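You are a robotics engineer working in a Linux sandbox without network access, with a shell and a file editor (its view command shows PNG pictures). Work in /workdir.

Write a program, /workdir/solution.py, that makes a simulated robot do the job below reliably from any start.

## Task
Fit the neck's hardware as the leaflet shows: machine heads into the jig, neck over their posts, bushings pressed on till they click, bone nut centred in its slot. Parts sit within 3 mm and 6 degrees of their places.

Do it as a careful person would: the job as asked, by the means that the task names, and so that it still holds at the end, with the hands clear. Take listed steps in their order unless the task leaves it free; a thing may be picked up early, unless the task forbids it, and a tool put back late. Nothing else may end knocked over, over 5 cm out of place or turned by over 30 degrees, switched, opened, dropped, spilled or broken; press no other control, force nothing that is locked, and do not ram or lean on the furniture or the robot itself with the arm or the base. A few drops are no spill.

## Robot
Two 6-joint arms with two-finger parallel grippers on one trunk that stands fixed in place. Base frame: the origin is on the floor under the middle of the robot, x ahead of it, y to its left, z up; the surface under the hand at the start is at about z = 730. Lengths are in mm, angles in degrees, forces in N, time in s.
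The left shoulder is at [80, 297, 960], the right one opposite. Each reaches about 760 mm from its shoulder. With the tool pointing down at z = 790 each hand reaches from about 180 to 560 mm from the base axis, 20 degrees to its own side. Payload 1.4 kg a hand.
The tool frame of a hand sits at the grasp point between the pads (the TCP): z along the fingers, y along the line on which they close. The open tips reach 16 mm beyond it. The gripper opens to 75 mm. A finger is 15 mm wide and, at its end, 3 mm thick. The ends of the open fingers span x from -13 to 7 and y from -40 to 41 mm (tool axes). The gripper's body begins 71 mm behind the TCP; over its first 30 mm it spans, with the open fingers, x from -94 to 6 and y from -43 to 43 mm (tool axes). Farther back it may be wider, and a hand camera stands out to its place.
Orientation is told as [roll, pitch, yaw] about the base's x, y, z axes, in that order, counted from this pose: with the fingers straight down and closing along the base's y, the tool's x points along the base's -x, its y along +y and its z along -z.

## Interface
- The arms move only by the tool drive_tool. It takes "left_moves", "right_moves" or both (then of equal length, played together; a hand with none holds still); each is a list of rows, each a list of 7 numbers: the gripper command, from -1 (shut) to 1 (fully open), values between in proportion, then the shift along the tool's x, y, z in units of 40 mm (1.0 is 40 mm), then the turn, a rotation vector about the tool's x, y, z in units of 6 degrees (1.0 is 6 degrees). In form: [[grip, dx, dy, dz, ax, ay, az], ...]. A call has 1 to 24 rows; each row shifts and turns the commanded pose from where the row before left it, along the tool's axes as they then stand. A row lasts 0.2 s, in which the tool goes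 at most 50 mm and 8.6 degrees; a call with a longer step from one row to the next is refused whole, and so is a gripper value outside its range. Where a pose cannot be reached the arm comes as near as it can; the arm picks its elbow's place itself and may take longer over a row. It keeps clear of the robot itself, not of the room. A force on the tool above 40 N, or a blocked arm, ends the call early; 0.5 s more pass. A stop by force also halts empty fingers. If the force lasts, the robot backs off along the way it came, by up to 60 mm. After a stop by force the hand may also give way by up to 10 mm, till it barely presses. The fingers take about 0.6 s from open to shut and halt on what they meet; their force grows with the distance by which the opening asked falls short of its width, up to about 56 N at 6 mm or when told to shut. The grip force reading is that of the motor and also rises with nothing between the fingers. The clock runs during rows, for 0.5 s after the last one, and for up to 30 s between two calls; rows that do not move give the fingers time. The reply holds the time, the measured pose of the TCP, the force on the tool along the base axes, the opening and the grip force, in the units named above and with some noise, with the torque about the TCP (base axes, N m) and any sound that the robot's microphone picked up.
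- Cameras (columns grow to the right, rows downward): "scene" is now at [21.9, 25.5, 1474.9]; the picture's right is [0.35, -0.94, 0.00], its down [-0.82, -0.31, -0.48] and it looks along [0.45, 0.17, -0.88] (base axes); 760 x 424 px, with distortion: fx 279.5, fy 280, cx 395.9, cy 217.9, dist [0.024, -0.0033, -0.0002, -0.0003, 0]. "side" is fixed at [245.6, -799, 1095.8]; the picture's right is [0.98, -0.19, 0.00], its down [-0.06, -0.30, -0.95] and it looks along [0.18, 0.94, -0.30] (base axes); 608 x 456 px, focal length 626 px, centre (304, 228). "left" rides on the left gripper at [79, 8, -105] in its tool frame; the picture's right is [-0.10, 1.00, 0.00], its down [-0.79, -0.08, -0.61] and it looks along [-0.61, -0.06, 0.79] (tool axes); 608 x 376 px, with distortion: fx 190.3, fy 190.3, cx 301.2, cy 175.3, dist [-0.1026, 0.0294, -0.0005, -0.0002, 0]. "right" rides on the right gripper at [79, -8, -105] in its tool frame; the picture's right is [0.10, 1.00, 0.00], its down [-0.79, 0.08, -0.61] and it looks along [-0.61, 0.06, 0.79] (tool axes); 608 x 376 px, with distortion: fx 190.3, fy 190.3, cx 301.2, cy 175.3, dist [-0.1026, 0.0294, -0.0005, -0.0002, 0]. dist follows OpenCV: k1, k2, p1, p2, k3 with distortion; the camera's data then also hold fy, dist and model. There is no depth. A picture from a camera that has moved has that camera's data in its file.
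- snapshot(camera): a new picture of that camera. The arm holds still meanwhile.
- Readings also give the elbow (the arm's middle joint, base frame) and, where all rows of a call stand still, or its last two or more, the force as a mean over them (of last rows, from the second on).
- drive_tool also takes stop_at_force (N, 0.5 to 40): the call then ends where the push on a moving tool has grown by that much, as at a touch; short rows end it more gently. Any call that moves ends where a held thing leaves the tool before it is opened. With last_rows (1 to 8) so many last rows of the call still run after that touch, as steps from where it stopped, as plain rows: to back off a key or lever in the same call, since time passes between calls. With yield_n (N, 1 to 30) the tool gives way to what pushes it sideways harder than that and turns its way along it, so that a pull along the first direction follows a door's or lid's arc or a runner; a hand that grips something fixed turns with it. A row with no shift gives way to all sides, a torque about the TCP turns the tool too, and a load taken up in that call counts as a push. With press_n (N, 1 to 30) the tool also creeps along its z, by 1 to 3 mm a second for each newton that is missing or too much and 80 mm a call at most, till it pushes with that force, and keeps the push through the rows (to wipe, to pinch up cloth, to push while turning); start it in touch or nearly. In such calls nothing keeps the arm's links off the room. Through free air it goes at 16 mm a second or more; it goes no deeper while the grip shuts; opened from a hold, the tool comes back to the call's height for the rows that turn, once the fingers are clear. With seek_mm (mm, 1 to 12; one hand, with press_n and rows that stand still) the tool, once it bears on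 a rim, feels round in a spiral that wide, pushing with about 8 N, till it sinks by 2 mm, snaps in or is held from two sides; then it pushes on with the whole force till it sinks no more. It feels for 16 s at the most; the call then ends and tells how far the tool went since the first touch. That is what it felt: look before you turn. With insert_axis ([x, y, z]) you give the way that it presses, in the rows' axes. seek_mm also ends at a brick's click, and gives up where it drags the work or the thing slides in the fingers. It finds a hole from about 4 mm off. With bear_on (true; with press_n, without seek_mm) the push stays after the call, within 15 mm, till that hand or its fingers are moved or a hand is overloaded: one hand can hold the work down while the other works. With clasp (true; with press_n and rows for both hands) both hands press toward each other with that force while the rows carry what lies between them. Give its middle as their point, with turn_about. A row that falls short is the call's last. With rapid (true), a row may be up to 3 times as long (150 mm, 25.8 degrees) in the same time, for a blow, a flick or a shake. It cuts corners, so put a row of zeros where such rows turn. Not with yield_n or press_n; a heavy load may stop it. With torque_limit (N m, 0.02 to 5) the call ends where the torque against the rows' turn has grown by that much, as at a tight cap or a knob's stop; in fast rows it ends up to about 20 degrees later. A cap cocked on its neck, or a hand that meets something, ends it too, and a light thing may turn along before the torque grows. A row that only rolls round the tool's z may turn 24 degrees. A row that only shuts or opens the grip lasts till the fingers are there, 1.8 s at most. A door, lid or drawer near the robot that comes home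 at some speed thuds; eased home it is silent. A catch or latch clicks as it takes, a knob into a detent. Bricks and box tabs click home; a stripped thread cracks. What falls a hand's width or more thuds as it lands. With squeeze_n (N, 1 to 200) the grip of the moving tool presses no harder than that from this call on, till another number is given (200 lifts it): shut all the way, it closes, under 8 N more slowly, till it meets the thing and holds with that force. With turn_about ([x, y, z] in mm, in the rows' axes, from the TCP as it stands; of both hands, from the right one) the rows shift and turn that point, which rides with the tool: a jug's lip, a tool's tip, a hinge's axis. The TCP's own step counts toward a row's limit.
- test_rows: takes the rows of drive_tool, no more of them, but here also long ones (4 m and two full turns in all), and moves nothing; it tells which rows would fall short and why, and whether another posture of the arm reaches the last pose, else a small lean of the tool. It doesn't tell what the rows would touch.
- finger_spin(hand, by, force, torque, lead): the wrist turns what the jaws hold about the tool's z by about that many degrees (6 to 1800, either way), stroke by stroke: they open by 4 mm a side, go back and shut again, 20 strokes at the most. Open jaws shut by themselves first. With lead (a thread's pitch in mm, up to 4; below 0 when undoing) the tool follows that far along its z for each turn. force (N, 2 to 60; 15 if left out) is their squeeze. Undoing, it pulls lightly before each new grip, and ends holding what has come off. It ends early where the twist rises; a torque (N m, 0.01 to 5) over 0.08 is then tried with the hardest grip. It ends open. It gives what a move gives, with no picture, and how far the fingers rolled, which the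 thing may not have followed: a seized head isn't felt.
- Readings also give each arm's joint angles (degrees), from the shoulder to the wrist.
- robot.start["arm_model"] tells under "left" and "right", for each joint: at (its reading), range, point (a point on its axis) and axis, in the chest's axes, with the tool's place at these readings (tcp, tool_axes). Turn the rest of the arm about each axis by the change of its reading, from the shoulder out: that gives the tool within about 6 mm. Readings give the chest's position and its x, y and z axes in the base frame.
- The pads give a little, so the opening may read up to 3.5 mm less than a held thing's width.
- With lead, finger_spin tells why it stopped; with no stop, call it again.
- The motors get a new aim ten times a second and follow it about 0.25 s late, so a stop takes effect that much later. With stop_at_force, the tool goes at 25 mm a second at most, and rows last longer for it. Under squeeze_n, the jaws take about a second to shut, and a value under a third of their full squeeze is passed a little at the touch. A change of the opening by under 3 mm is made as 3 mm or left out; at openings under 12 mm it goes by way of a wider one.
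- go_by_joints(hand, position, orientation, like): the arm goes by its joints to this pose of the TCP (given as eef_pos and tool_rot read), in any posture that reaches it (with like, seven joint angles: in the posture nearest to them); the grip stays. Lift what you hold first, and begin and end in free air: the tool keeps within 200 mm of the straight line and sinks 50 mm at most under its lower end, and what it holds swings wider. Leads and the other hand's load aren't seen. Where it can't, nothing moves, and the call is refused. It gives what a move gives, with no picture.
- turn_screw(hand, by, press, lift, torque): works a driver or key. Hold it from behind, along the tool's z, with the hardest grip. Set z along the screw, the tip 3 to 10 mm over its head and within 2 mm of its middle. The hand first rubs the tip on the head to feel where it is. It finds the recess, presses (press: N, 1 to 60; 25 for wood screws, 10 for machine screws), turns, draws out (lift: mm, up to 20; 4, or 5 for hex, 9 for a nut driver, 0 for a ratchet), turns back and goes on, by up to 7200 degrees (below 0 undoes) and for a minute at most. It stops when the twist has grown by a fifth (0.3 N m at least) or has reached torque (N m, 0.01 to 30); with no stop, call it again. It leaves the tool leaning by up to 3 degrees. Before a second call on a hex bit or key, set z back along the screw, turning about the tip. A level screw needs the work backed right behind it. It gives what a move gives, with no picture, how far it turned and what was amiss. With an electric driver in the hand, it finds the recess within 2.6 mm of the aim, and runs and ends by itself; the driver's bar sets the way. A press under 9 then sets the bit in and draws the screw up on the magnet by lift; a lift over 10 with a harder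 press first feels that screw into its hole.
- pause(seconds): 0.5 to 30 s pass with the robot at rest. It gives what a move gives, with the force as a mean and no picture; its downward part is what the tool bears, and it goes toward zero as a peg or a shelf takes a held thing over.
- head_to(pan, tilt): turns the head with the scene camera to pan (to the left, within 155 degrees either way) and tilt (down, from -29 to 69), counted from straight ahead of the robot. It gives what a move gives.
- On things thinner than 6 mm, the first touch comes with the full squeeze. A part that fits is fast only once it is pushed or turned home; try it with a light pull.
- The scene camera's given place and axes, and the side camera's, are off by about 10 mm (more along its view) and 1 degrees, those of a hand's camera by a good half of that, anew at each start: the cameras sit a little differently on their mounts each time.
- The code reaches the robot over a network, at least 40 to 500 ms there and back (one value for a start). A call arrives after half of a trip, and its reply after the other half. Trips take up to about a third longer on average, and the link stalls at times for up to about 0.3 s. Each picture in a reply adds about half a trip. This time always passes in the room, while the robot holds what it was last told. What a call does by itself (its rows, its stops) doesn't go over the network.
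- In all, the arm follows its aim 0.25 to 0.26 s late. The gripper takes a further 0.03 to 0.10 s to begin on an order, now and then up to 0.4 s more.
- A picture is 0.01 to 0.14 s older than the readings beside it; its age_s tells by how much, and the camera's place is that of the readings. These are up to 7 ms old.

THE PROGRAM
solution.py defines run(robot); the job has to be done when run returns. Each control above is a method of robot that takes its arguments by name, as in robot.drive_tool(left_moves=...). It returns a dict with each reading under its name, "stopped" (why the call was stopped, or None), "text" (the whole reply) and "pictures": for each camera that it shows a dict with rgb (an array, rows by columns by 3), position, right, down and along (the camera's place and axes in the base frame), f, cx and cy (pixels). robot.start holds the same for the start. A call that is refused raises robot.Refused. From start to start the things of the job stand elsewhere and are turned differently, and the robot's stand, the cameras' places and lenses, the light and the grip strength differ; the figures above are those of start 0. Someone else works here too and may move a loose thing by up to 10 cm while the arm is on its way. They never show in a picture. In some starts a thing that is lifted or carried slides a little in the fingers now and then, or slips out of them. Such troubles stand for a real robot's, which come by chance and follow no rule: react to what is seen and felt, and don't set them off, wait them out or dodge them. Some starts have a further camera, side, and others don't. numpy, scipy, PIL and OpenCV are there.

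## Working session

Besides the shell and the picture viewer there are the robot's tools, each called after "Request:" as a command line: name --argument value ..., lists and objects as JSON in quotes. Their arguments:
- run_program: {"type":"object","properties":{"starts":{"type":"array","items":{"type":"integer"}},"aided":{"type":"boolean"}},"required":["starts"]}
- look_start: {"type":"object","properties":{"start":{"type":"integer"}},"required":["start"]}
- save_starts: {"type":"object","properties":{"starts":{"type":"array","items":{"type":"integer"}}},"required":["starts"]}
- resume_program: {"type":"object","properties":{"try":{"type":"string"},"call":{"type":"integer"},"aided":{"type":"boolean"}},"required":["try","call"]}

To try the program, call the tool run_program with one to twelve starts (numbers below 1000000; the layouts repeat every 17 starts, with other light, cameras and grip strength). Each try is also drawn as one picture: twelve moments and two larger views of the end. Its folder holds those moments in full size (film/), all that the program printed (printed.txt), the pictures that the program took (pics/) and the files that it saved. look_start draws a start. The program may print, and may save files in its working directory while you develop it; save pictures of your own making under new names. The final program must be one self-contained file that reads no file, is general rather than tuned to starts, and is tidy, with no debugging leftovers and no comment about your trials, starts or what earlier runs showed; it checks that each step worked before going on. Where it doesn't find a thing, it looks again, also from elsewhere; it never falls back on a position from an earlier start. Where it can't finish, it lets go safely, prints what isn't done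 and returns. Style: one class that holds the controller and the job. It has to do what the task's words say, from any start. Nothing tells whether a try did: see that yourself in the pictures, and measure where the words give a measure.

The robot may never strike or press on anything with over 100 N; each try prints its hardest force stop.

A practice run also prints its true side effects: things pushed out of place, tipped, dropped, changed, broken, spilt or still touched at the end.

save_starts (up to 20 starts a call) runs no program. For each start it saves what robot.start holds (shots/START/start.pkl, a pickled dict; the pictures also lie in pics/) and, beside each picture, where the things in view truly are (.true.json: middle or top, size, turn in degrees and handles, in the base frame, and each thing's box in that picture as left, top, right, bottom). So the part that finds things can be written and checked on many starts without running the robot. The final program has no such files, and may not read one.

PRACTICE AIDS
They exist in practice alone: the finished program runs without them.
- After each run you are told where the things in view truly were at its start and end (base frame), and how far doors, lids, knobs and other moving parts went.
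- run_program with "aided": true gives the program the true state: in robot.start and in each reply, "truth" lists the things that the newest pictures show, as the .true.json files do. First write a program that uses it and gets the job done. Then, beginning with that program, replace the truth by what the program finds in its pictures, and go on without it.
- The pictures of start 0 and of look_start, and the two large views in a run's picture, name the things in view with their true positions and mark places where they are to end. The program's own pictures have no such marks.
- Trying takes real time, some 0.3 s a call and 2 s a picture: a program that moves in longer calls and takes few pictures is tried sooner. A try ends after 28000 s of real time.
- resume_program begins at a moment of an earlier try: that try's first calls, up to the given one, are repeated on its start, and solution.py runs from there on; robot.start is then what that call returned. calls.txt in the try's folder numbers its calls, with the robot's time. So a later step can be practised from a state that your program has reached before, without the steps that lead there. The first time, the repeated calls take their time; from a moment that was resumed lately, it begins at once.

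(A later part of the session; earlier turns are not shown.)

View /workdir/v/a.png

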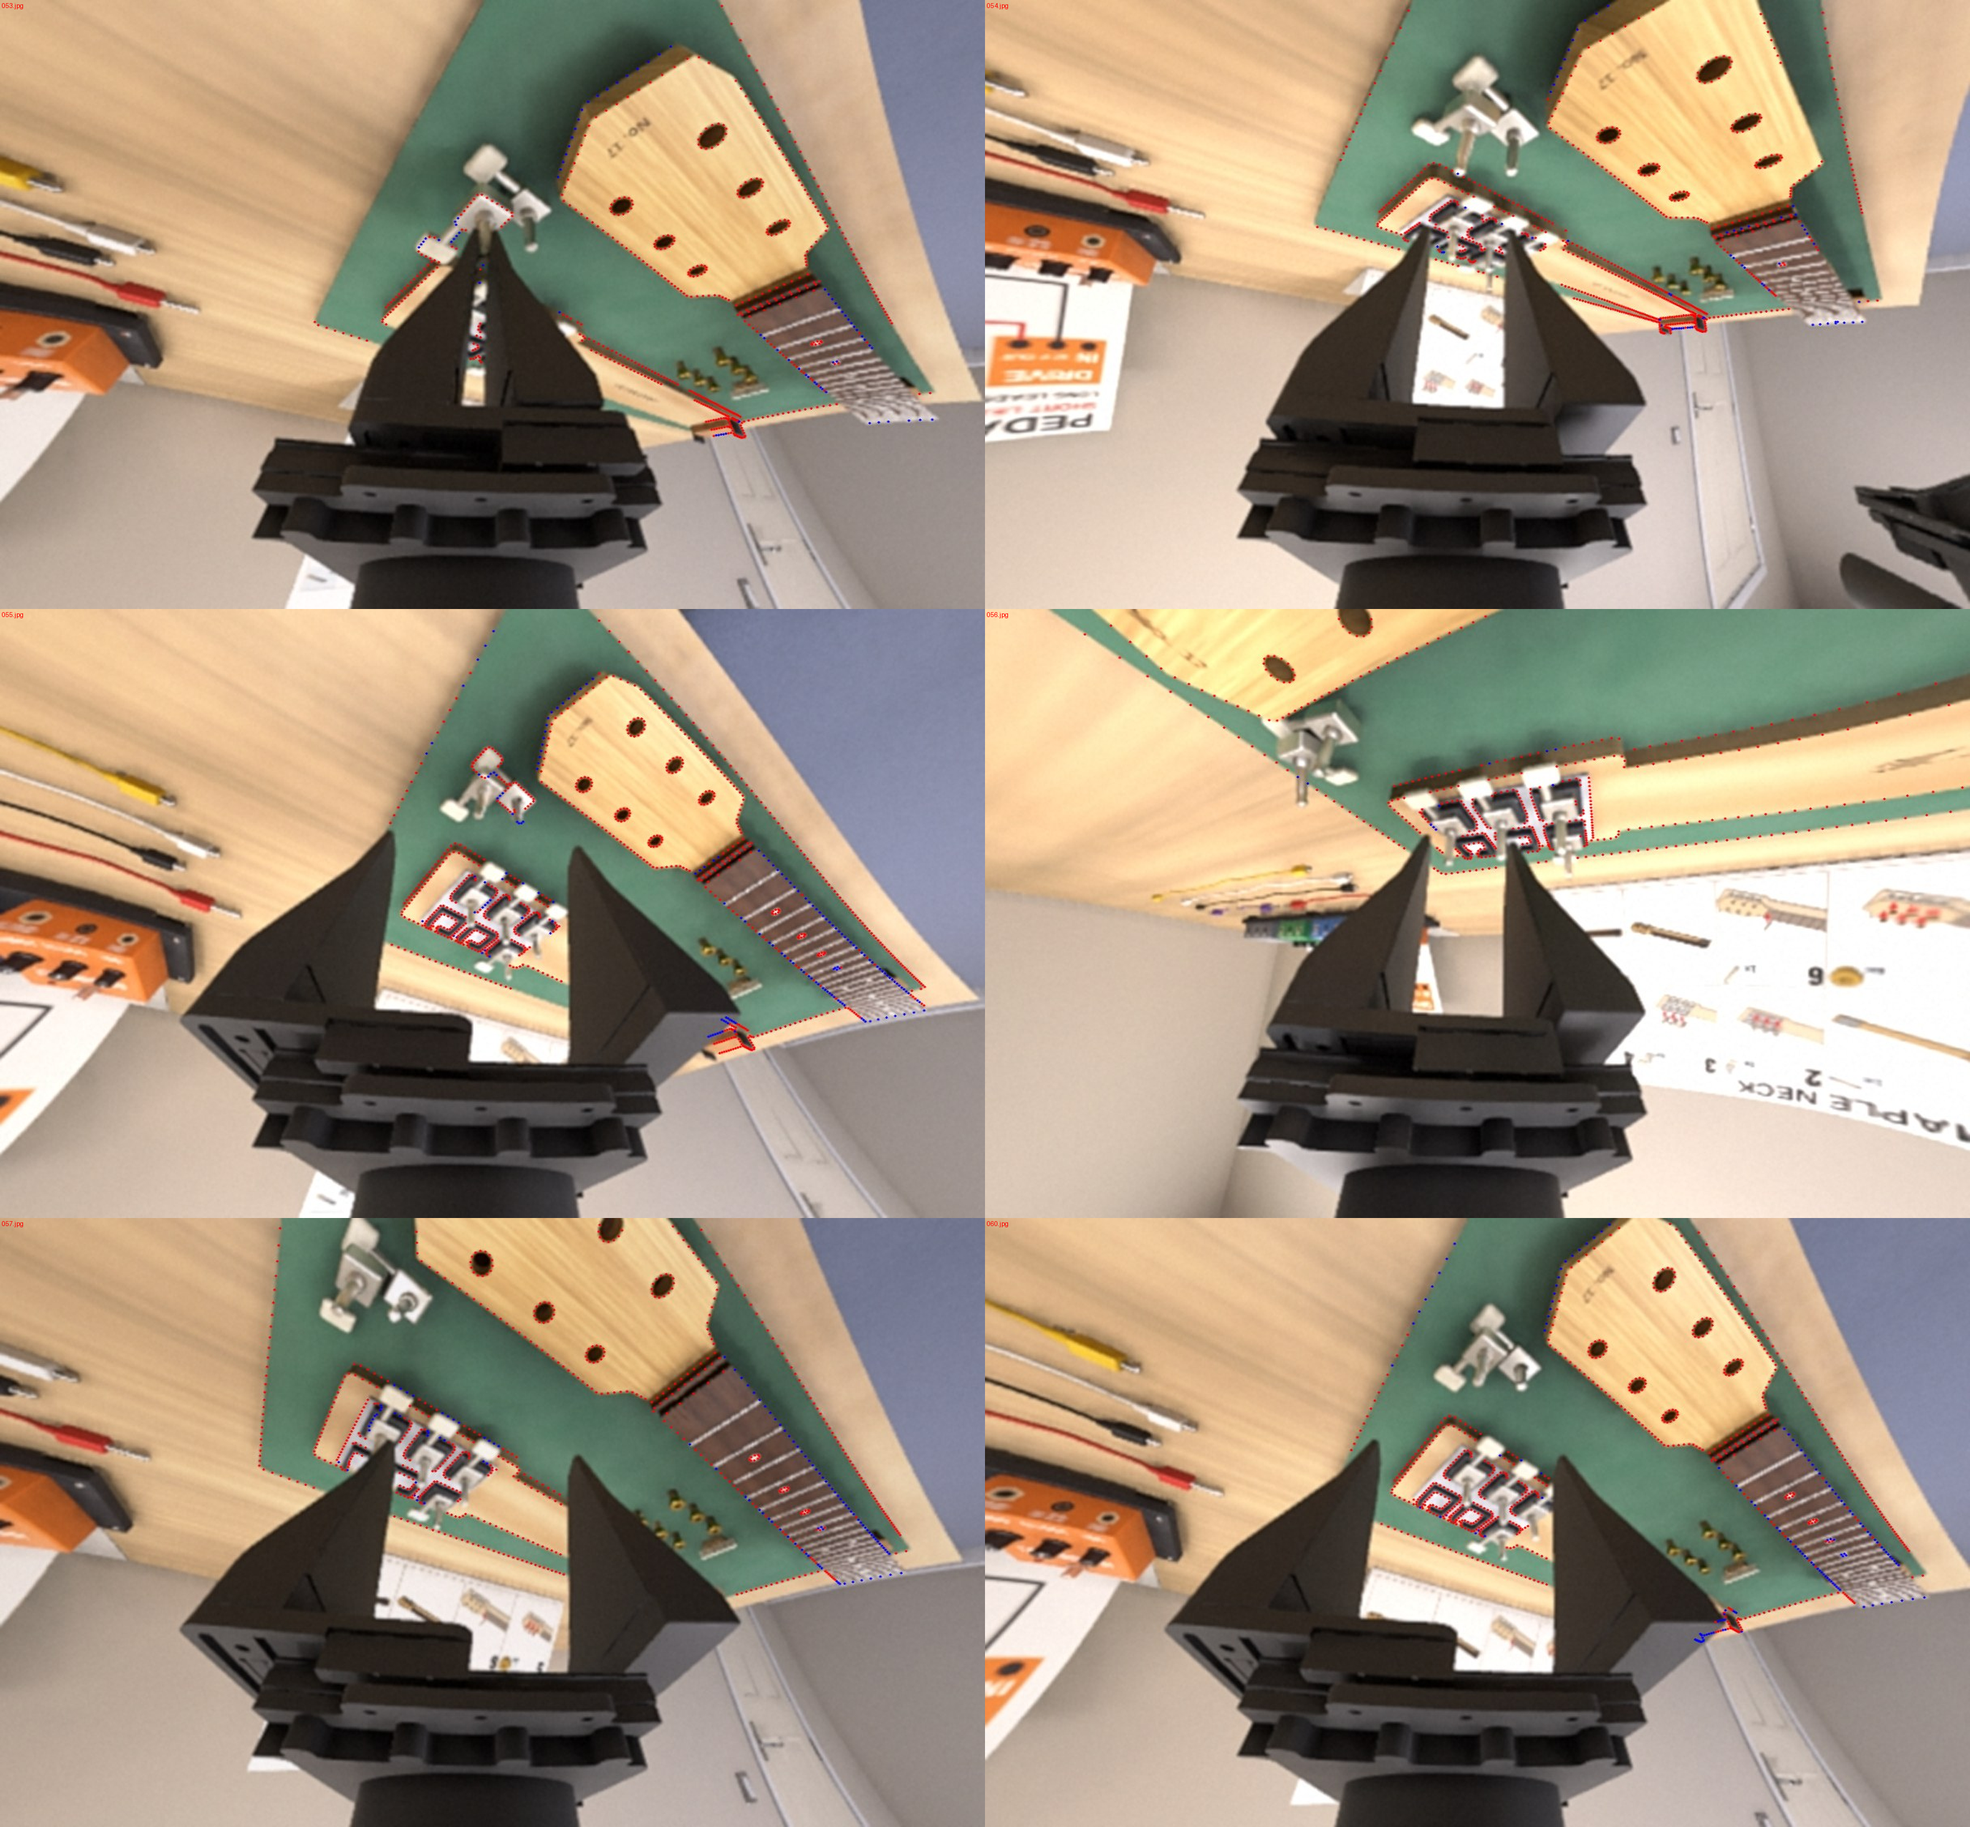

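```bash
cd /workdir && cat src/d_state.py; cat src/c_kinds.py
```

```text
# ------------------------------------------------------------------ the controller and the job

JOINTS = [0, 1, 3, 4, 5, 6]
STIFFNESS = np.array([80, 80, 80, 10, 10, 10]) * 1000.0   # N mm per radian
FRICTION = np.array([0.42, 0.45, 0.9, 0.9, 0.8, 0.75]) * DEG   # by how much each joint trails
FRICTION_BY_REACH = np.array([0, 0.0023, 0, 0, 0, 0]) * DEG
LEAD_GUESS = np.r_[np.zeros(9), 0.9, np.ones(6)]
LEAD_DOUBT = np.r_[np.full(6, 0.12 * DEG), np.ones(3), 0.8, np.full(6, 0.25)]
LEAD_DRIFT = np.r_[np.full(6, 0.05 * DEG), np.ones(3), 0.1, np.full(6, 0.04)]
LOAD = 9   # the place of the load among the unknowns of the lead
KICK_YIELD = 0.4   # the share of a one-row kick beyond its friction that a wrist joint follows
STRAIGHTEST_ELBOW, WORKING_ELBOW = 25 * DEG, 34 * DEG
TRAVEL_HEIGHT = 100.0
EASY_POSTURE = np.array([0, 35, 95, 45, 90, 0]) * DEG
WANDER = spread(1.2, 0.25)   # what the model of an arm's errors leaves unexplained
LYING = spread((1, 1, 0), (0, 0, 1))   # the ways in which a thing slides on a level top


class Job:
    """The robot, what is known of it and of the things, and the steps of the job."""

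    def __init__(self, robot):
        self.robot = robot
        self.reply = robot.start
        self.nodes, self.click_heard = [], False
        self.cover = np.zeros((0, 0))
        self.hands = [self.new_hand(name) for name in ("left", "right")]
        self.head_camera = self.new_node("scene", None, flat(), np.zeros(6))
        self.board = self.new_node("board", None, flat(), np.zeros(6), board_shape())
        self.jig = self.new_node("jig", self.board, flat(), np.zeros(6), jig_shape())
        self.neck, self.nut = self.new_part(NECK), self.new_part(NUT)
        self.heads, self.bushings = ([self.new_part(sort) for _ in range(6)] for sort in (HEAD, BUSHING))
        self.parts = self.heads + [self.neck] + self.bushings + [self.nut]
        self.stands, self.watcher, self.neck_rest, self.jig_rest = [], None, None, None

    # ---- what is known: a tree of frames with a joint covariance

    def new_node(self, name, parent, local, sigma, form=None):
        size = len(self.cover)
        node = SimpleNamespace(name=name, parent=parent, local=local, form=form, errors=None, found=False,
                               faint=False, slot=slice(size, size + len(sigma)))
        self.cover = np.pad(self.cover, (0, len(sigma)))
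        self.cover[node.slot, node.slot] = np.diag(sigma ** 2)
        self.nodes.append(node)
        return node

    def new_part(self, sort):
        part = self.new_node(sort.name, self.board, flat(), np.zeros(6), sort.forms[0])
        part.kind, part.opening, part.seat, part.presses, part.clicked = sort, sort.opening, None, 0, False
        return part

    @property
    def things(self):
        """The things whose places are known."""
        return [node for node in self.nodes if node.found]

    def new_hand(self, name):
        """An arm's unknowns: local error, base error, and each joint's offset, scale and flex."""
        start = self.robot.start
        model, chest = start["arm_model"][name], np.array(start["chest position"])
        sigma = np.r_[WANDER, spread(9, 0.5), np.repeat([2.2, 0.8, 1.0], 6) * DEG]
        hand = self.new_node(name, None, None, sigma)
        hand.errors = np.zeros(len(sigma))
        hand.zero, hand.limits = (np.array(model[key])[JOINTS] * DEG for key in ("at", "range"))
        hand.pivots, hand.axes = np.array(model["point"])[JOINTS] + chest, np.array(model["axis"])[JOINTS]
        hand.axes /= np.linalg.norm(hand.axes, axis=1, keepdims=True)
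        hand.home = pose(model["tcp"] + chest, Rotation.from_matrix(np.array(model["tool_axes"]).T).as_matrix())
        hand.q, hand.aim = self.joints_read(hand), self.pose_read(hand)
        hand.lead, hand.lead_cover = LEAD_GUESS.copy(), np.diag(LEAD_DOUBT ** 2)
        hand.kick, hand.grip = np.full((2, 6), 1.2 * DEG), 1.0
        mount = invert(hand.aim) @ camera_pose(start["pictures"][name])
        hand.eye, hand.camera = mount[:3, 3], self.new_node(name, hand, mount, spread((4, 4, 8), 0.5))
        return hand

    def place(self, node):
        if node is None:
            return np.eye(4)
        if node.errors is not None:
            return self.true_tool(node, node.q)[0]
        return self.place(node.parent) @ node.local

    def slack(self, node):
        """How a frame moves, along its own axes, with each of the unknowns."""
        out = np.zeros((6, len(self.cover)))
        if node is None:
            return out
        if node.errors is not None:
            place, jacobian, terms = self.true_tool(node, node.q)
            world = np.hstack([np.eye(6), adjoint(pose(-place[:3, 3])), *(jacobian * terms[:, None])])
            out[:, node.slot] = np.kron(np.eye(2), place[:3, :3].T) @ world
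            return out
        out[:, node.slot] = np.eye(6)
        return out + adjoint(invert(node.local)) @ self.slack(node.parent)

    def between(self, frame, node):
        """Pose of a node in another's frame, and how it changes with the unknowns."""
        seen = invert(self.place(frame)) @ self.place(node)
        return seen, self.slack(node) - adjoint(invert(seen)) @ self.slack(frame)

    def learn(self, sense, prior, change, weight):
        """Takes in a change that was found, with this weight, in what `sense` makes of the unknowns."""
        link = self.cover @ sense.T
        step = link @ np.linalg.solve(prior, change)
        self.cover -= link @ np.linalg.solve(np.eye(len(prior)) + weight @ prior, weight) @ link.T
        self.cover = (self.cover + self.cover.T) / 2
        for node in self.nodes:
            if node.errors is not None:
                node.errors = node.errors + step[node.slot]
            else:
                node.local = node.local @ twist(step[node.slot])

    def attach(self, node, parent):
        """From now on a thing moves with another."""
        node.local, sense = self.between(parent, node)
        node.parent = parent
        change = np.eye(len(self.cover))
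        change[node.slot] = sense
        self.cover = change @ self.cover @ change.T

    def doubt(self, node, sigma, frame=np.eye(4)):
        """Allows that a thing has moved by about this much, told in a frame on it."""
        self.cover[node.slot, node.slot] += adjoint(frame) * sigma ** 2 @ adjoint(frame).T

    @staticmethod
    def pinch(part):
        """The frame on a held part that lies between the pads, with y along the line on which they close."""
        tool = invert(part.local)
        return flat(*carry(tool, part.kind.pad), np.arctan2(-tool[0, 1], tool[1, 1]) / DEG)

    def square_up(self, part):
        """The closing pads bring a light part into the middle between them and in line with them."""
        frame = flat(*part.kind.hold, yaw_of(self.pinch(part)))
        if part is self.nut:
            frame = flat(*part.kind.hold)
        seen = part.local @ frame
        across = ALONG * np.sign(seen[1, 1])
        part.local = pose(seen[:3, 3] * [1, 0, 1], turn(np.cross(seen[:3, 1], across)) @ seen[:3, :3]) @ invert(frame)
        change = np.eye(len(self.cover))
        change[part.slot, part.slot] = adjoint(frame) * (part.kind.give > 0.2) @ adjoint(invert(frame))
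        self.cover = change @ self.cover @ change.T

    def loosen(self, thing, shift):
        """Allows that a thing has moved by about this many mm, in the ways that are open to it."""
        size = np.ptp(thing.form.points, axis=0).max()
        angle = shift * min(2.5, 160 / size)
        if thing.parent.errors is not None:
            self.doubt(thing, spread(shift, angle) * thing.kind.give, self.pinch(thing))
            if thing is self.neck:
                self.doubt(thing, spread(0, (0, 2 * shift, 0)), flat(z=13))
        else:
            lying = thing.parent is self.board and lean_of(thing.local) < 1
            self.doubt(thing, spread(shift, angle) * (LYING > 0 if lying else 1), pose(thing.form.points.mean(0)))

    def suppose(self, node, parent, local, sigma):
        """Forgets where a thing was, and takes it to be about here."""
        node.parent, node.local = parent, local
        self.cover[node.slot] = self.cover[:, node.slot] = 0
        self.doubt(node, sigma)

    # ---- seeing

    def view(self, camera, lens=None):
        """A picture, good for as long as the camera stays where it is."""
        lens = lens or self.robot.snapshot(camera=camera.name)["pictures"][camera.name]
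        hand = camera.parent
        if hand is not None:
            if np.linalg.norm(carry(self.pose_read(hand), hand.eye) - lens["position"]) > 0.55:
                self.take(self.robot.pause(seconds=0.5))   # the arm has crept on since it was read
            hand.eye = carry(invert(self.pose_read(hand)), lens["position"])
        image = cv2.GaussianBlur(lens["rgb"].astype("f4"), (0, 0), 0.6)
        return SimpleNamespace(camera=camera, lens=lens, image=image)

    def scene(self, camera):
        solid = [(thing.form, thing) for thing in self.things]
        solid += [(gripper_shape(self.opening(hand), 1.0), hand) for hand in self.hands]
        back = invert(self.place(camera))
        return [(form, back @ self.place(node)) for form, node in solid]

    def match(self, view, nodes, edges=None):
        """Lays the edges of some things on a picture. Tells for each the share of edges found."""
        start, senses = zip(*(self.between(view.camera, node) for node in nodes))
        sense, count = np.vstack(senses), 6 * len(nodes)
        sizes = [min(np.abs(node.form.corners).max(), 300) if node.form else 40 for node in nodes]
        floor = np.concatenate([spread(0.1, 0.1 / size / DEG) for size in sizes])
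        prior = sense @ self.cover @ sense.T + np.diag(floor ** 2)
        # Each thing has one more unknown: how far its bright faces bleed into dark ones.
        stiff = np.eye(count + len(nodes)) / 0.2 ** 2
        stiff[:count, :count] = np.linalg.inv(prior)
        found = np.zeros(len(stiff))
        others = [] if edges else [item for item, thing in zip(self.scene(view.camera), self.things + self.hands)
                                   if all(thing is not node for node in nodes)]

        def gather(shown=None):
            places = [place @ twist(found[6 * i:6 * i + 6]) for i, place in enumerate(start)]
            if shown is None:
                scene = others + [(node.form, place) for node, place in zip(nodes, places)]
                shown = [edges(place) if edges else showing_edges(view.lens, node.form, place, scene)
                         for node, place in zip(nodes, places)]
            parts = [edge_motion(view.lens, place, *part[:2]) for place, part in zip(places, shown)]
            owner = np.repeat(np.arange(len(nodes)), [len(part[0]) for part in parts])
            pixels, normals, lengths, own = (np.concatenate(column) for column in zip(*parts))
            motion = (own[:, :, None] * np.eye(len(nodes))[owner][:, None, :, None]).reshape(len(own), 2, count)
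            return shown, owner, pixels, normals, lengths, motion, np.vstack([part[2] for part in shown])

        shown, owner, pixels, normals, lengths, motion, steps = gather()
        result = SimpleNamespace(share=np.zeros(len(nodes)), length=np.zeros(len(nodes)), lesson=None)
        if len(owner) < 8:
            return result
        values, vectors = np.linalg.eigh(prior)
        root = vectors * np.sqrt(np.maximum(values, 0))
        if np.percentile(np.linalg.norm(motion @ root, axis=(1, 2)), 80) > 2.0:
            found[:count] = root @ best_shift(view.image, pixels, normals, steps, motion @ root)
            shown = None
        for reach, afresh in ((4, False), (3, False), (2.5, True), (2, False), (2, False)):
            shown, owner, pixels, normals, lengths, motion, steps = gather(None if afresh else shown)
            if len(owner) < 8:
                return result
            offsets, clear = edge_offsets(view.image, pixels, normals, steps, reach)
            bleed = -np.clip(steps.mean(1) / 120, -1, 1)[:, None] * np.eye(len(nodes))[owner]
            rows = np.c_[np.einsum("ni,nik->nk", normals, motion), bleed]
            offsets += rows[:, :count] @ found[:count]
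            pixels_per_mm = np.sqrt((motion[:, :, 0::6] ** 2 + motion[:, :, 1::6] ** 2).sum((1, 2)))
            trust = np.minimum(lengths, 5) / 5 / (0.5 ** 2 + (0.3 * pixels_per_mm) ** 2)
            for _ in range(3):
                weights = trust * clear / (1 + ((offsets - rows @ found) / (0.28 * reach)) ** 2)
                weight = rows.T @ (rows * weights[:, None])
                found = np.linalg.solve(stiff + weight, rows.T @ (weights * offsets))
        hits = clear * (np.abs(offsets - rows @ found) < 1.0)
        lengths = lengths * np.minimum(np.linalg.norm(steps, axis=1) / 150, 1)
        result.length = np.bincount(owner, lengths, len(nodes))
        result.share = np.bincount(owner, hits * lengths, len(nodes)) / (result.length + 1e-6)
        weight = weight[:count, :count] - weight[:count, count:] @ np.linalg.solve(
            (weight + stiff)[count:, count:], weight[count:, :count])
        result.lesson = sense, prior, found[:count], weight
        return result

    def track(self, view, *things, play=4.0):
        """Finds things where they are expected, else within some play. Tells whether they are there or hidden."""
        result = self.match(view, things)
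        weak = [thing for thing, share, length in zip(things, result.share, result.length)
                if share < 0.6 and length > 20 and thing is not self.board]
        if weak:
            cover = self.cover.copy()
            for thing in weak:
                self.loosen(thing, play)
            second = self.match(view, things)
            gain = second.share * second.length / np.maximum(second.length, result.length + 1e-6) - result.share
            if gain.sum() > 0.25:
                result = second
            else:
                self.cover = cover
        view.missed = [thing for thing, share, length in zip(things, result.share, result.length)
                       if share < 0.25 and length > 250]
        shown = result.share @ result.length > max(0.4 * result.length.sum(), 12)
        if shown:
            self.learn(*result.lesson)
        return shown or result.length.sum() < 20

    def look(self, hand):
        """Takes a picture with a hand's camera, and finds the big things in it."""
        view = self.view(hand.camera)
        self.track(view, *[thing for thing in (self.board, self.jig, self.neck) if thing.found])
        for thing in view.missed:
            if thing is not self.board and self.neck.seat is None:
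                thing.found = False
                raise RuntimeError("the %s is not where it was" % thing.name)
        return view

    def calibrate_camera(self, hand, view):
        """Finds how a camera sits on its hand from the outline of the fingers."""
        opening = self.opening(hand)
        result = self.match(view, [hand], lambda place: finger_edges(view.lens, place, opening))
        if result.share[0] > 0.5:
            self.learn(*result.lesson)


# ------------------------------------------------------------------ how each kind of part is handled

YAWS, TILTS = np.arange(24) * 15.0, np.arange(-10, 41, 5.0)
LEVEL_GRIPS = attitude(YAWS[:, None], TILTS)
FINGER_CORNER = np.array([FINGER_FRONT, 0, FINGER_TIP])


def kind(name, forms, hold, pad, axes=LEVEL_GRIPS, awkward=((TILTS - 12) / 14) ** 2, yaws=YAWS,
         turns=(0,), weight=0.0, recheck=1.5, overrun=4.0, tip=0.0, **more):
    """hold, pad: the points of the part and of the tool that meet in a grip. axes, awkward: the grips'
    attitudes by yaw and tilt, and their cost. yaws: of grips that hold. turns: that change nothing.
    opening, width: of the fingers before and in a grip. give: how it can shift and turn between them.
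    entry: the height over its seat at which it must be in line to within `aim`; home: the height under
    which it is in; overrun: how far beyond its seat it is sent. level: of its showing top.
    likeness, share: how well its colours and edges must match. tip: the turn that rights a fallen part."""
    sort = SimpleNamespace(name=name, forms=forms, hold=np.array(hold, float), pad=np.array(pad, float), tip=tip,
                           grips=holding(np.array(hold, float), pad, axes), turns=np.isin(YAWS, turns),
                           awkward=np.where(np.isin(YAWS, yaws)[:, None], awkward, np.inf),
                           weight=weight, recheck=recheck, overrun=overrun, **more)
    for form in forms:
        form.kind = sort
    return sort


def fallen(sort, forms, hold, pad, tip, headings=(0,), **more):
    """A kind of part as it lies after a fall, its top toward -x. Its tipping grips are tilted far to one side."""
    yaws, tilts = np.array([(heading + 90 - 90 * way, 5 + way * tilt)
                            for heading in headings for way in (1, -1) for tilt in (tip - 40, tip / 2)]).T
    shared = {key: getattr(sort, key) for key in ("opening", "width", "give", "depth", "tint", "likeness", "share")}
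    return kind(sort.name, forms, hold, pad, turns=(), tip=tip, yaw_range=360, **{**shared, **more},
                tipping=holding(np.array(hold, float), pad, attitude(yaws, tilts)))


TREBLE, BASS = head_shape(5.0), head_shape(-5.0)
HEAD = kind("machine head", [TREBLE, BASS], (0, 0, 28), (0, 0, 8), recheck=4.0, opening=32, width=(3, 8),
            give=np.array([0.6, 0.1, 1, 0.1, 1, 0.7]), entry=6.0, aim=0.5, home=1.5, depth=2.5,
            tint=PALE, likeness=0.5, share=0.8, level=10.0, yaw_range=360)
BUSHING = kind("bushing", [bushing_shape()], (0, 0, 8.3), (1.5, 0, 11.5), turns=YAWS, opening=28, width=(11.5, 15),
               give=np.array([0.4, 0.2, 1, 0.5, 1, 0.7]), entry=18.0, aim=0.4, home=9.0, depth=2.0,
               tint=YELLOW, likeness=0.65, share=0.6, level=10.0, yaw_range=1)
NUT = kind("nut", [nut_shape("mirror", "top")], (0, 0, 6), FINGER_CORNER, yaws=(0, 180), opening=22, width=(2.5, 6),
           give=np.array([1, 0.1, 1, 0.1, 1, 0.1]), entry=5.0, aim=0.35, home=3.8, overrun=0.5, depth=1.3,
           tint=PALE, likeness=0.6, share=0.8, level=NUT_HEIGHT, yaw_range=180)
NUT_IN_SLOT, NUT_PLAY = nut_shape("bone side", "top bottom upright"), 1.5
NECK_LEANS, NECK_TILTS = (grid.ravel() for grid in np.meshgrid(np.arange(0, 26, 5.0), (0, 8, 16)))
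NECK = kind("neck", [neck_shape()], (0, 246, 16), (0, 0, 2), yaws=(270,), weight=5.0, opening=75,
            axes=about(-ALONG, NECK_LEANS) @ attitude(YAWS[:, None], NECK_TILTS),
            awkward=(NECK_LEANS / 14) ** 2 + (NECK_TILTS / 20) ** 2,
            width=(40, 52), give=np.array([1, 0.3, 1, 0.5, 1, 0.7]), entry=26.0, aim=0.6, home=4.0, depth=3.0)
HEAD_ON_SIDE = fallen(HEAD, [fallen_head_shape(side, shaft) for side in (-1, 1) for shaft in (7.5, 14)],
                      (-27, 0, 10), (0, 0, 12), 60, yaws=(0, 180), level=15.0)
BUSHING_ON_SIDE = fallen(BUSHING, [fallen_bushing_shape(67)], (-1.5, 0, 7), (0, 0, 13.5), 60,
                         yaws=(0, 90, 180, 270), width=(7.5, 15), level=8.0)
BUSHING_ON_TOP = fallen(BUSHING, [fallen_bushing_shape(180)], (0, 0, 9), (0, 0, 14), 75, YAWS, width=(7.5, 15))

HEAD_SEATS = [(form, flat(side * POST_ROW, y, POCKET_FLOOR, 90 - 90 * side))
              for form, side in ((TREBLE, -1), (BASS, 1)) for y in (POST_PITCH, 0, -POST_PITCH)]
NECK_SEAT = flat(z=POCKET_FLOOR + HOUSING_HEIGHT)
BUSHING_SEAT = flat(z=HOUSING_HEIGHT + STOCK_THICKNESS - SHANK_LENGTH)
NUT_SEAT = flat(*NUT_SLOT)
SEATED = {HEAD.name: spread((0.7, 0.7, 0.15), (0.3, 0.3, 2)), NECK.name: spread((0.8, 0.8, 0.3), (0.05, 0.3, 0.2)),
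          BUSHING.name: spread((0.2, 0.2, 2), (1, 1, 0)), NUT.name: spread((1, 0.2, 0.1), (0.5, 0.2, 0.5))}
LEANING = spread((3, 3, 2), 5)
LEANS = np.vstack([about(UP, YAWS[::4]) @ ALONG * 12, about(UP, YAWS[::2]) @ ALONG * 24]) * DEG
ASIDES = np.array([(0, 0), (-1, 0), (-4, 0), (3, 0), (0, 3), (0, -3), (-7, 0), (6, 0)])   # along, across the pads
JIG_GRIPS = holding(np.array([-25, POST_PITCH, POCKET_FLOOR + 1]), FINGER_CORNER, attitude(0, np.arange(20, 41, 5.0)))
EASY_REACH, MOST_PULL = 575.0, 41.0
RELAY_COST, TRIES = 2.0, 12
PRESS_OPENING, FIRST_PRESS, HARDEST_PRESS = 9.0, 25.0, 34.0


def cheapest(costs, count=60):
    """Indices of the lowest finite costs, in order."""
    order = np.argsort(costs, axis=None)[:count]
    return zip(*np.unravel_index(order[np.isfinite(costs.ravel()[order])], costs.shape))
```

```bash
cd /workdir && cat src/c_image.py; cat dev/off.py; cat mk.py
```

```text
# ------------------------------------------------------------------ pictures

GREEN, RED, PALE, YELLOW = np.array([(-1, 1.5, -0.5), (1, -0.3, 0), (0, 0, 1), (1, 0, -1)], "f4")


def project(lens, points):
    """Pixels of points given in the camera's frame."""
    x, y = (points[..., i] / np.maximum(points[..., 2], 1e-3) for i in (0, 1))
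    k1, k2, p1, p2, k3 = lens.get("dist", np.zeros(5))
    r = np.minimum(x * x + y * y, 12)
    bend = 1 + r * (k1 + r * (k2 + r * k3))
    u = x * bend + 2 * p1 * x * y + p2 * (r + 2 * x * x)
    v = y * bend + p1 * (r + 2 * y * y) + 2 * p2 * x * y
    return np.stack([lens["f"] * u + lens["cx"], lens.get("fy", lens["f"]) * v + lens["cy"]], -1)


def in_picture(lens, points, margin=3):
    pixels = project(lens, points)
    size = np.array(lens["rgb"].shape[1::-1])
    return ((points[..., 2] > 15) & (np.hypot(points[..., 0], points[..., 1]) < 2.2 * points[..., 2])
            & (pixels > margin).all(-1) & (pixels < size - 1 - margin).all(-1))


def camera_pose(lens):
    axes = np.array([lens["right"], lens["down"], lens["along"]], float).T
    return pose(lens["position"], Rotation.from_matrix(axes).as_matrix())


def showing_edges(lens, form, place, scene):
    """The edge points of a shape that show in a picture, and the step in colour across each.

    The shape's place and those in the scene are given in the camera's frame."""
    points = carry(place, form.points)
    across = np.cross(points, form.pieces @ place[:3, :3].T)[:, :2]
    size = np.linalg.norm(across, axis=1)
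    facing = size > 0.2 * np.linalg.norm(points, axis=1) * np.linalg.norm(form.pieces, axis=1)
    i = np.flatnonzero(in_picture(lens, points) & facing)
    rays = points[i] / points[i, 2:]
    pixel = np.c_[across[i] / size[i, None], np.zeros(len(i))] / lens["f"]
    depth, material = cast(scene, np.zeros(3), np.vstack([rays + pixel * k for k in (1.2, -1.2, 0.15, -0.15)]))
    material = material.reshape(4, -1)
    colour = PALETTE[material]
    wide, close = np.nan_to_num(colour[0] - colour[1]), np.nan_to_num(colour[2] - colour[3])
    strength = np.linalg.norm(close, axis=1)
    good = ((depth.reshape(4, -1)[2:].min(0) > points[i, 2] * 0.996 - 0.4) & (strength > 35)
            & (np.linalg.norm(close - wide, axis=1) < 0.5 * strength)
            & ((material != MATERIALS.index("mirror")).all(0) | (material == MATERIALS.index("chrome")).any(0)))
    gleam, wide = GLEAM[material[:2, good]], wide[good]
    steady = np.linalg.solve(np.eye(3) + np.einsum("snki,snkj->nij", gleam, gleam), wide[..., None])[..., 0]
    steady *= ((steady * wide).sum(1) / ((steady ** 2).sum(1) + 1e-9))[:, None]
    return form.points[i[good]], form.pieces[i[good]], steady


def finger_edges(lens, place, opening):
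    """Like showing_edges, for the outline of the two fingers."""
    z = np.linspace(14.5, -43, 48)
    outer, back, inner = (np.interp(-z, -FINGER[:, 0], FINGER[:, i]) for i in (1, 2, 3))
    front = np.full(len(z), FINGER_FRONT)
    points, pieces = [], []
    for side in (-1, 1):
        curves = [np.c_[x, side * (opening / 2 + y), z]
                  for x, y in ((front, outer), (back, inner), (front, inner))]
        out, rear, fore = (project(lens, carry(place, curve)) for curve in curves)
        shown = [z < np.inf] + [(side * (a[:, 0] - np.interp(a[:, 1], b[:, 1], b[:, 0])) < -0.3)
                                & (a[:, 1] < out[-1, 1] - 8) for a, b in ((rear, fore), (fore, rear))]
        for curve, keep, way in zip(curves, shown, (side, -side, -side)):
            points.append(curve[keep])
            pieces.append(np.gradient(curve, axis=0)[keep] * way)
    points = np.vstack(points)
    return points, np.vstack(pieces), np.tile([-90.0, -110.0, -90.0], (len(points), 1))


def edge_motion(lens, place, points, pieces):
    """Pixels of edge points, their normals, lengths, and how they move with a twist of the shape."""
    seen = carry(place, points)
    pixels = project(lens, seen)
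    slope = np.stack([project(lens, seen + axis * 0.02) - pixels for axis in place[:3, :3].T], 2) / 0.02
    along = np.einsum("nij,nj->ni", slope, pieces)
    length = np.linalg.norm(along, axis=1) + 1e-9
    normals = np.c_[-along[:, 1], along[:, 0]] / length[:, None]
    return pixels, normals, length, np.concatenate([slope, np.cross(points[:, None], slope)], 2)


def edge_offsets(image, pixels, normals, steps, reach):
    """How far along its normal each expected colour step is found, and how clearly (0 to 1)."""
    offsets = np.arange(-reach - 1, reach + 1.01, 0.5)
    line = pixels[:, None] + normals[:, None] * offsets[None, :, None]
    sideways = normals[:, None, ::-1] * [1, -1]
    colours = sum(cv2.remap(image, (line + sideways * k).astype("f4"), None, cv2.INTER_LINEAR,
                            borderMode=cv2.BORDER_REPLICATE) for k in (-0.8, 0, 0.8)) / 3
    level = np.einsum("nkc,nc->nk", colours, steps / (steps ** 2).sum(1, keepdims=True))
    rise = (level[:, 4:] - level[:, :-4] + level[:, 3:-1] - level[:, 1:-3]) / 2
    offsets, before, here, after = offsets[3:-3], rise[:, :-2], rise[:, 1:-1], rise[:, 2:]
    peaks = np.where((here >= before) & (here > after), here, 0)
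    best = (np.arange(len(pixels)),
            (np.minimum(peaks, 0.6) * np.exp(-0.5 * (offsets / reach) ** 2)).argmax(1))
    a, b, c = before[best], here[best], after[best]
    fine = 0.25 * np.clip((a - c) / np.minimum(a - 2 * b + c, -1e-6), -1, 1)
    return offsets[best[1]] + fine, np.clip((peaks[best] - 0.07) / 0.18, 0, 1)


def best_shift(image, pixels, normals, steps, motion):
    """Searches normally distributed unknowns for the values that lay edge points on their edges.

    motion tells how each point moves in the picture for one standard deviation of each unknown."""
    random = np.random.RandomState(0)
    keep = random.permutation(len(pixels))[:220]
    pixels, motion = pixels[keep], motion[keep]
    wanted = (normals[:, :, None] * (steps / (steps ** 2).sum(1, keepdims=True))[:, None])[keep]
    wanted = wanted.reshape(-1, 6).astype("f4")
    mean, cover = np.zeros(motion.shape[2]), np.eye(motion.shape[2]) * 1.7
    for _ in range(12):
        scatter = np.sqrt(np.einsum("nik,kl,nil->", motion, cover, motion) / len(keep))
        blur = np.clip(scatter / 4, 0.8, 3.5)
        soft = cv2.GaussianBlur(image, (0, 0), blur)
        slopes = np.concatenate([cv2.Sobel(soft, -1, *way, ksize=1) for way in ((1, 0), (0, 1))], 2)
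        slopes[[0, -1]] = slopes[:, [0, -1]] = 0
        tries = random.multivariate_normal(mean, cover, 1500)
        u, v = (np.clip(pixels[:, i] + tries @ motion[:, i].T + 0.5, 0, image.shape[1 - i] - 1).astype(int)
                for i in (0, 1))
        rise = np.einsum("snk,nk->sn", slopes[v, u], wanted) * np.hypot(blur, 1) * 1.25
        score = np.clip(rise, -0.1, 0.5).mean(1) - 0.002 * (tries ** 2).sum(1)
        best = tries[np.argsort(-score)[:80]]
        mean, cover = best.mean(0), np.cov(best.T) * 1.2
        if scatter < 1.2:
            break
    return mean


def stamp(form, cell, margin):
    """A shape as seen from above on the felt, and the place of that picture's corner."""
    corners = np.clip(form.corners, form.points.min(0), form.points.max(0))
    x, y = (np.arange(corners[:, i].min() - margin, corners[:, i].max() + margin, cell / 2) for i in (0, 1))
    colours = PALETTE[heights([(form, flat())], grid_of(x, y))[1]]
    colours = np.where(np.isnan(colours), COLOURS["felt"], colours).astype("f4")
    return cv2.GaussianBlur(colours, (0, 0), 1.5)[::2, ::2], (x[0], y[0])


def top_view(lens, image, frame, half, cell):
    """A picture laid out on the plane z = 0 of a frame that is given in the camera's frame."""
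    x, y = (np.arange(-size, size, cell) for size in half)
    points = carry(frame, grid_of(x, y))
    top = cv2.remap(image.astype("f4"), project(lens, points).astype("f4"), None, cv2.INTER_LINEAR)
    top[~in_picture(lens, points)] = np.median(image[::8, ::8])
    return top


def felt_in(view, frame):
    """The pose of the board's green top in the plane z = 0 of a frame, or None."""
    cell, half = 5.0, np.array([700, 900])
    green = top_view(view.lens, view.image @ GREEN, frame, half, cell)
    mask = cv2.medianBlur((green > max(12, 0.5 * np.percentile(green, 99))).astype("u1"), 3)
    mask = cv2.morphologyEx(mask, cv2.MORPH_CLOSE, np.ones((23, 23)))
    for outline in cv2.findContours(mask, cv2.RETR_EXTERNAL, cv2.CHAIN_APPROX_SIMPLE)[0]:
        middle, size, angle = cv2.minAreaRect(outline)
        if np.abs(np.sort(size) * cell / 2 - BOARD_HALF).max() < 25:
            angle += 90 * (size[0] > size[1])
            return flat(*(np.array(middle) * cell - half), yaw=(angle + 90) % 180 - 90)
    return None


def outline_fits(view, frame, shapes):
    """Lays (shape, pose) pairs on a brass spot on the felt round a frame's origin: each one's misfit and shift."""
    cell, play, fits = 0.4, 6.0, []
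    brass = view.image @ YELLOW / (view.image.sum(2) + 20)
    top = top_view(view.lens, brass, frame, (14 + play,) * 2, cell)
    top = np.clip((top - np.median(top)) / 0.2, 0, 1)
    rays = carry(frame, grid_of(*[np.arange(-14, 14, cell)] * 2))
    for form, place in shapes:
        depth = cast([(form, frame @ place)], np.zeros(3), rays.reshape(-1, 3))[0].reshape(rays.shape[:2])
        outline = np.minimum(cv2.GaussianBlur(np.isfinite(depth).astype("f4"), (0, 0), 1.1 / cell) * 1.6, 1)
        misfit, _, at, _ = cv2.minMaxLoc(cv2.matchTemplate(top, outline, cv2.TM_SQDIFF) / outline.sum())
        fits.append((misfit, flat(*(np.array(at) * cell - play))))
    return zip(*fits)


def sightings(view, frame, half, cell, yaws, tint, stamps):
    """Where stamps match the top view of a picture, compared in one tint: (score, stamp, pose), best first."""
    image, found = view.image @ tint, []
    for yaw in yaws:
        top = top_view(view.lens, image, frame @ flat(yaw=yaw), half, cell)
        for number, (colours, corner) in enumerate(stamps):
            template = (colours @ tint).astype("f4")
            contrast = cv2.matchTemplate(top, template, cv2.TM_CCOEFF) / template.var() / template.size
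            score = cv2.matchTemplate(top, template, cv2.TM_CCOEFF_NORMED) * np.clip(contrast / 0.4, 0, 1)
            for peak in np.argwhere((score > 0.35) & (score == cv2.dilate(score, np.ones((9, 9))))):
                place = flat(yaw=yaw) @ flat(*(peak[::-1] * cell - half - corner))
                found.append((score[tuple(peak)], number, place))
    return sorted(found, key=lambda item: -item[0])


import sys,pickle,json,glob,os
os.makedirs('/tmp/off',exist_ok=True)
sys.path.insert(0,'/workdir');import mk;src=mk.source(True)
os.chdir('/tmp/off');exec(src)
class Fake:
    class Refused(Exception): pass
    def __init__(s,start): s.start=start
def from_start(k):
    st=pickle.load(open(f'/workdir/shots/{k}/start.pkl','rb'));j=Dev(Fake(st));j.truth=json.load(open(f'/workdir/shots/{k}/pics/000_scene.true.json'))['things'];return j
def from_view(f):
    d=load('/workdir/runs/'+f);j=Dev.__new__(Dev);vars(j).update(d['state']);j.setup(Fake({}))
    if 'lens' not in d: return j,None
    v=j.view(j.nodes[d['cam']],d['lens']);return j,v
import sys,glob
def source(dev):
    s=''.join(open(f).read() for f in sorted(glob.glob('/workdir/src/*.py')))
    if dev:
        a='        result.lesson = sense'
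        s=s.replace(a,"        result.surprise = np.sqrt(found[:count] @ stiff[:count, :count] @ found[:count]);result.pixels, result.hits = pixels, hits\n"+a)
        s+='\n\n'+open('/workdir/dev/dbg.py').read()
    return s
if __name__=='__main__':
    open('/workdir/solution.py','w').write(source(True)+'\n'+open(sys.argv[1]).read() if len(sys.argv)>1 else source(False))
    open('/workdir/core.py','w').write(source(False))
```

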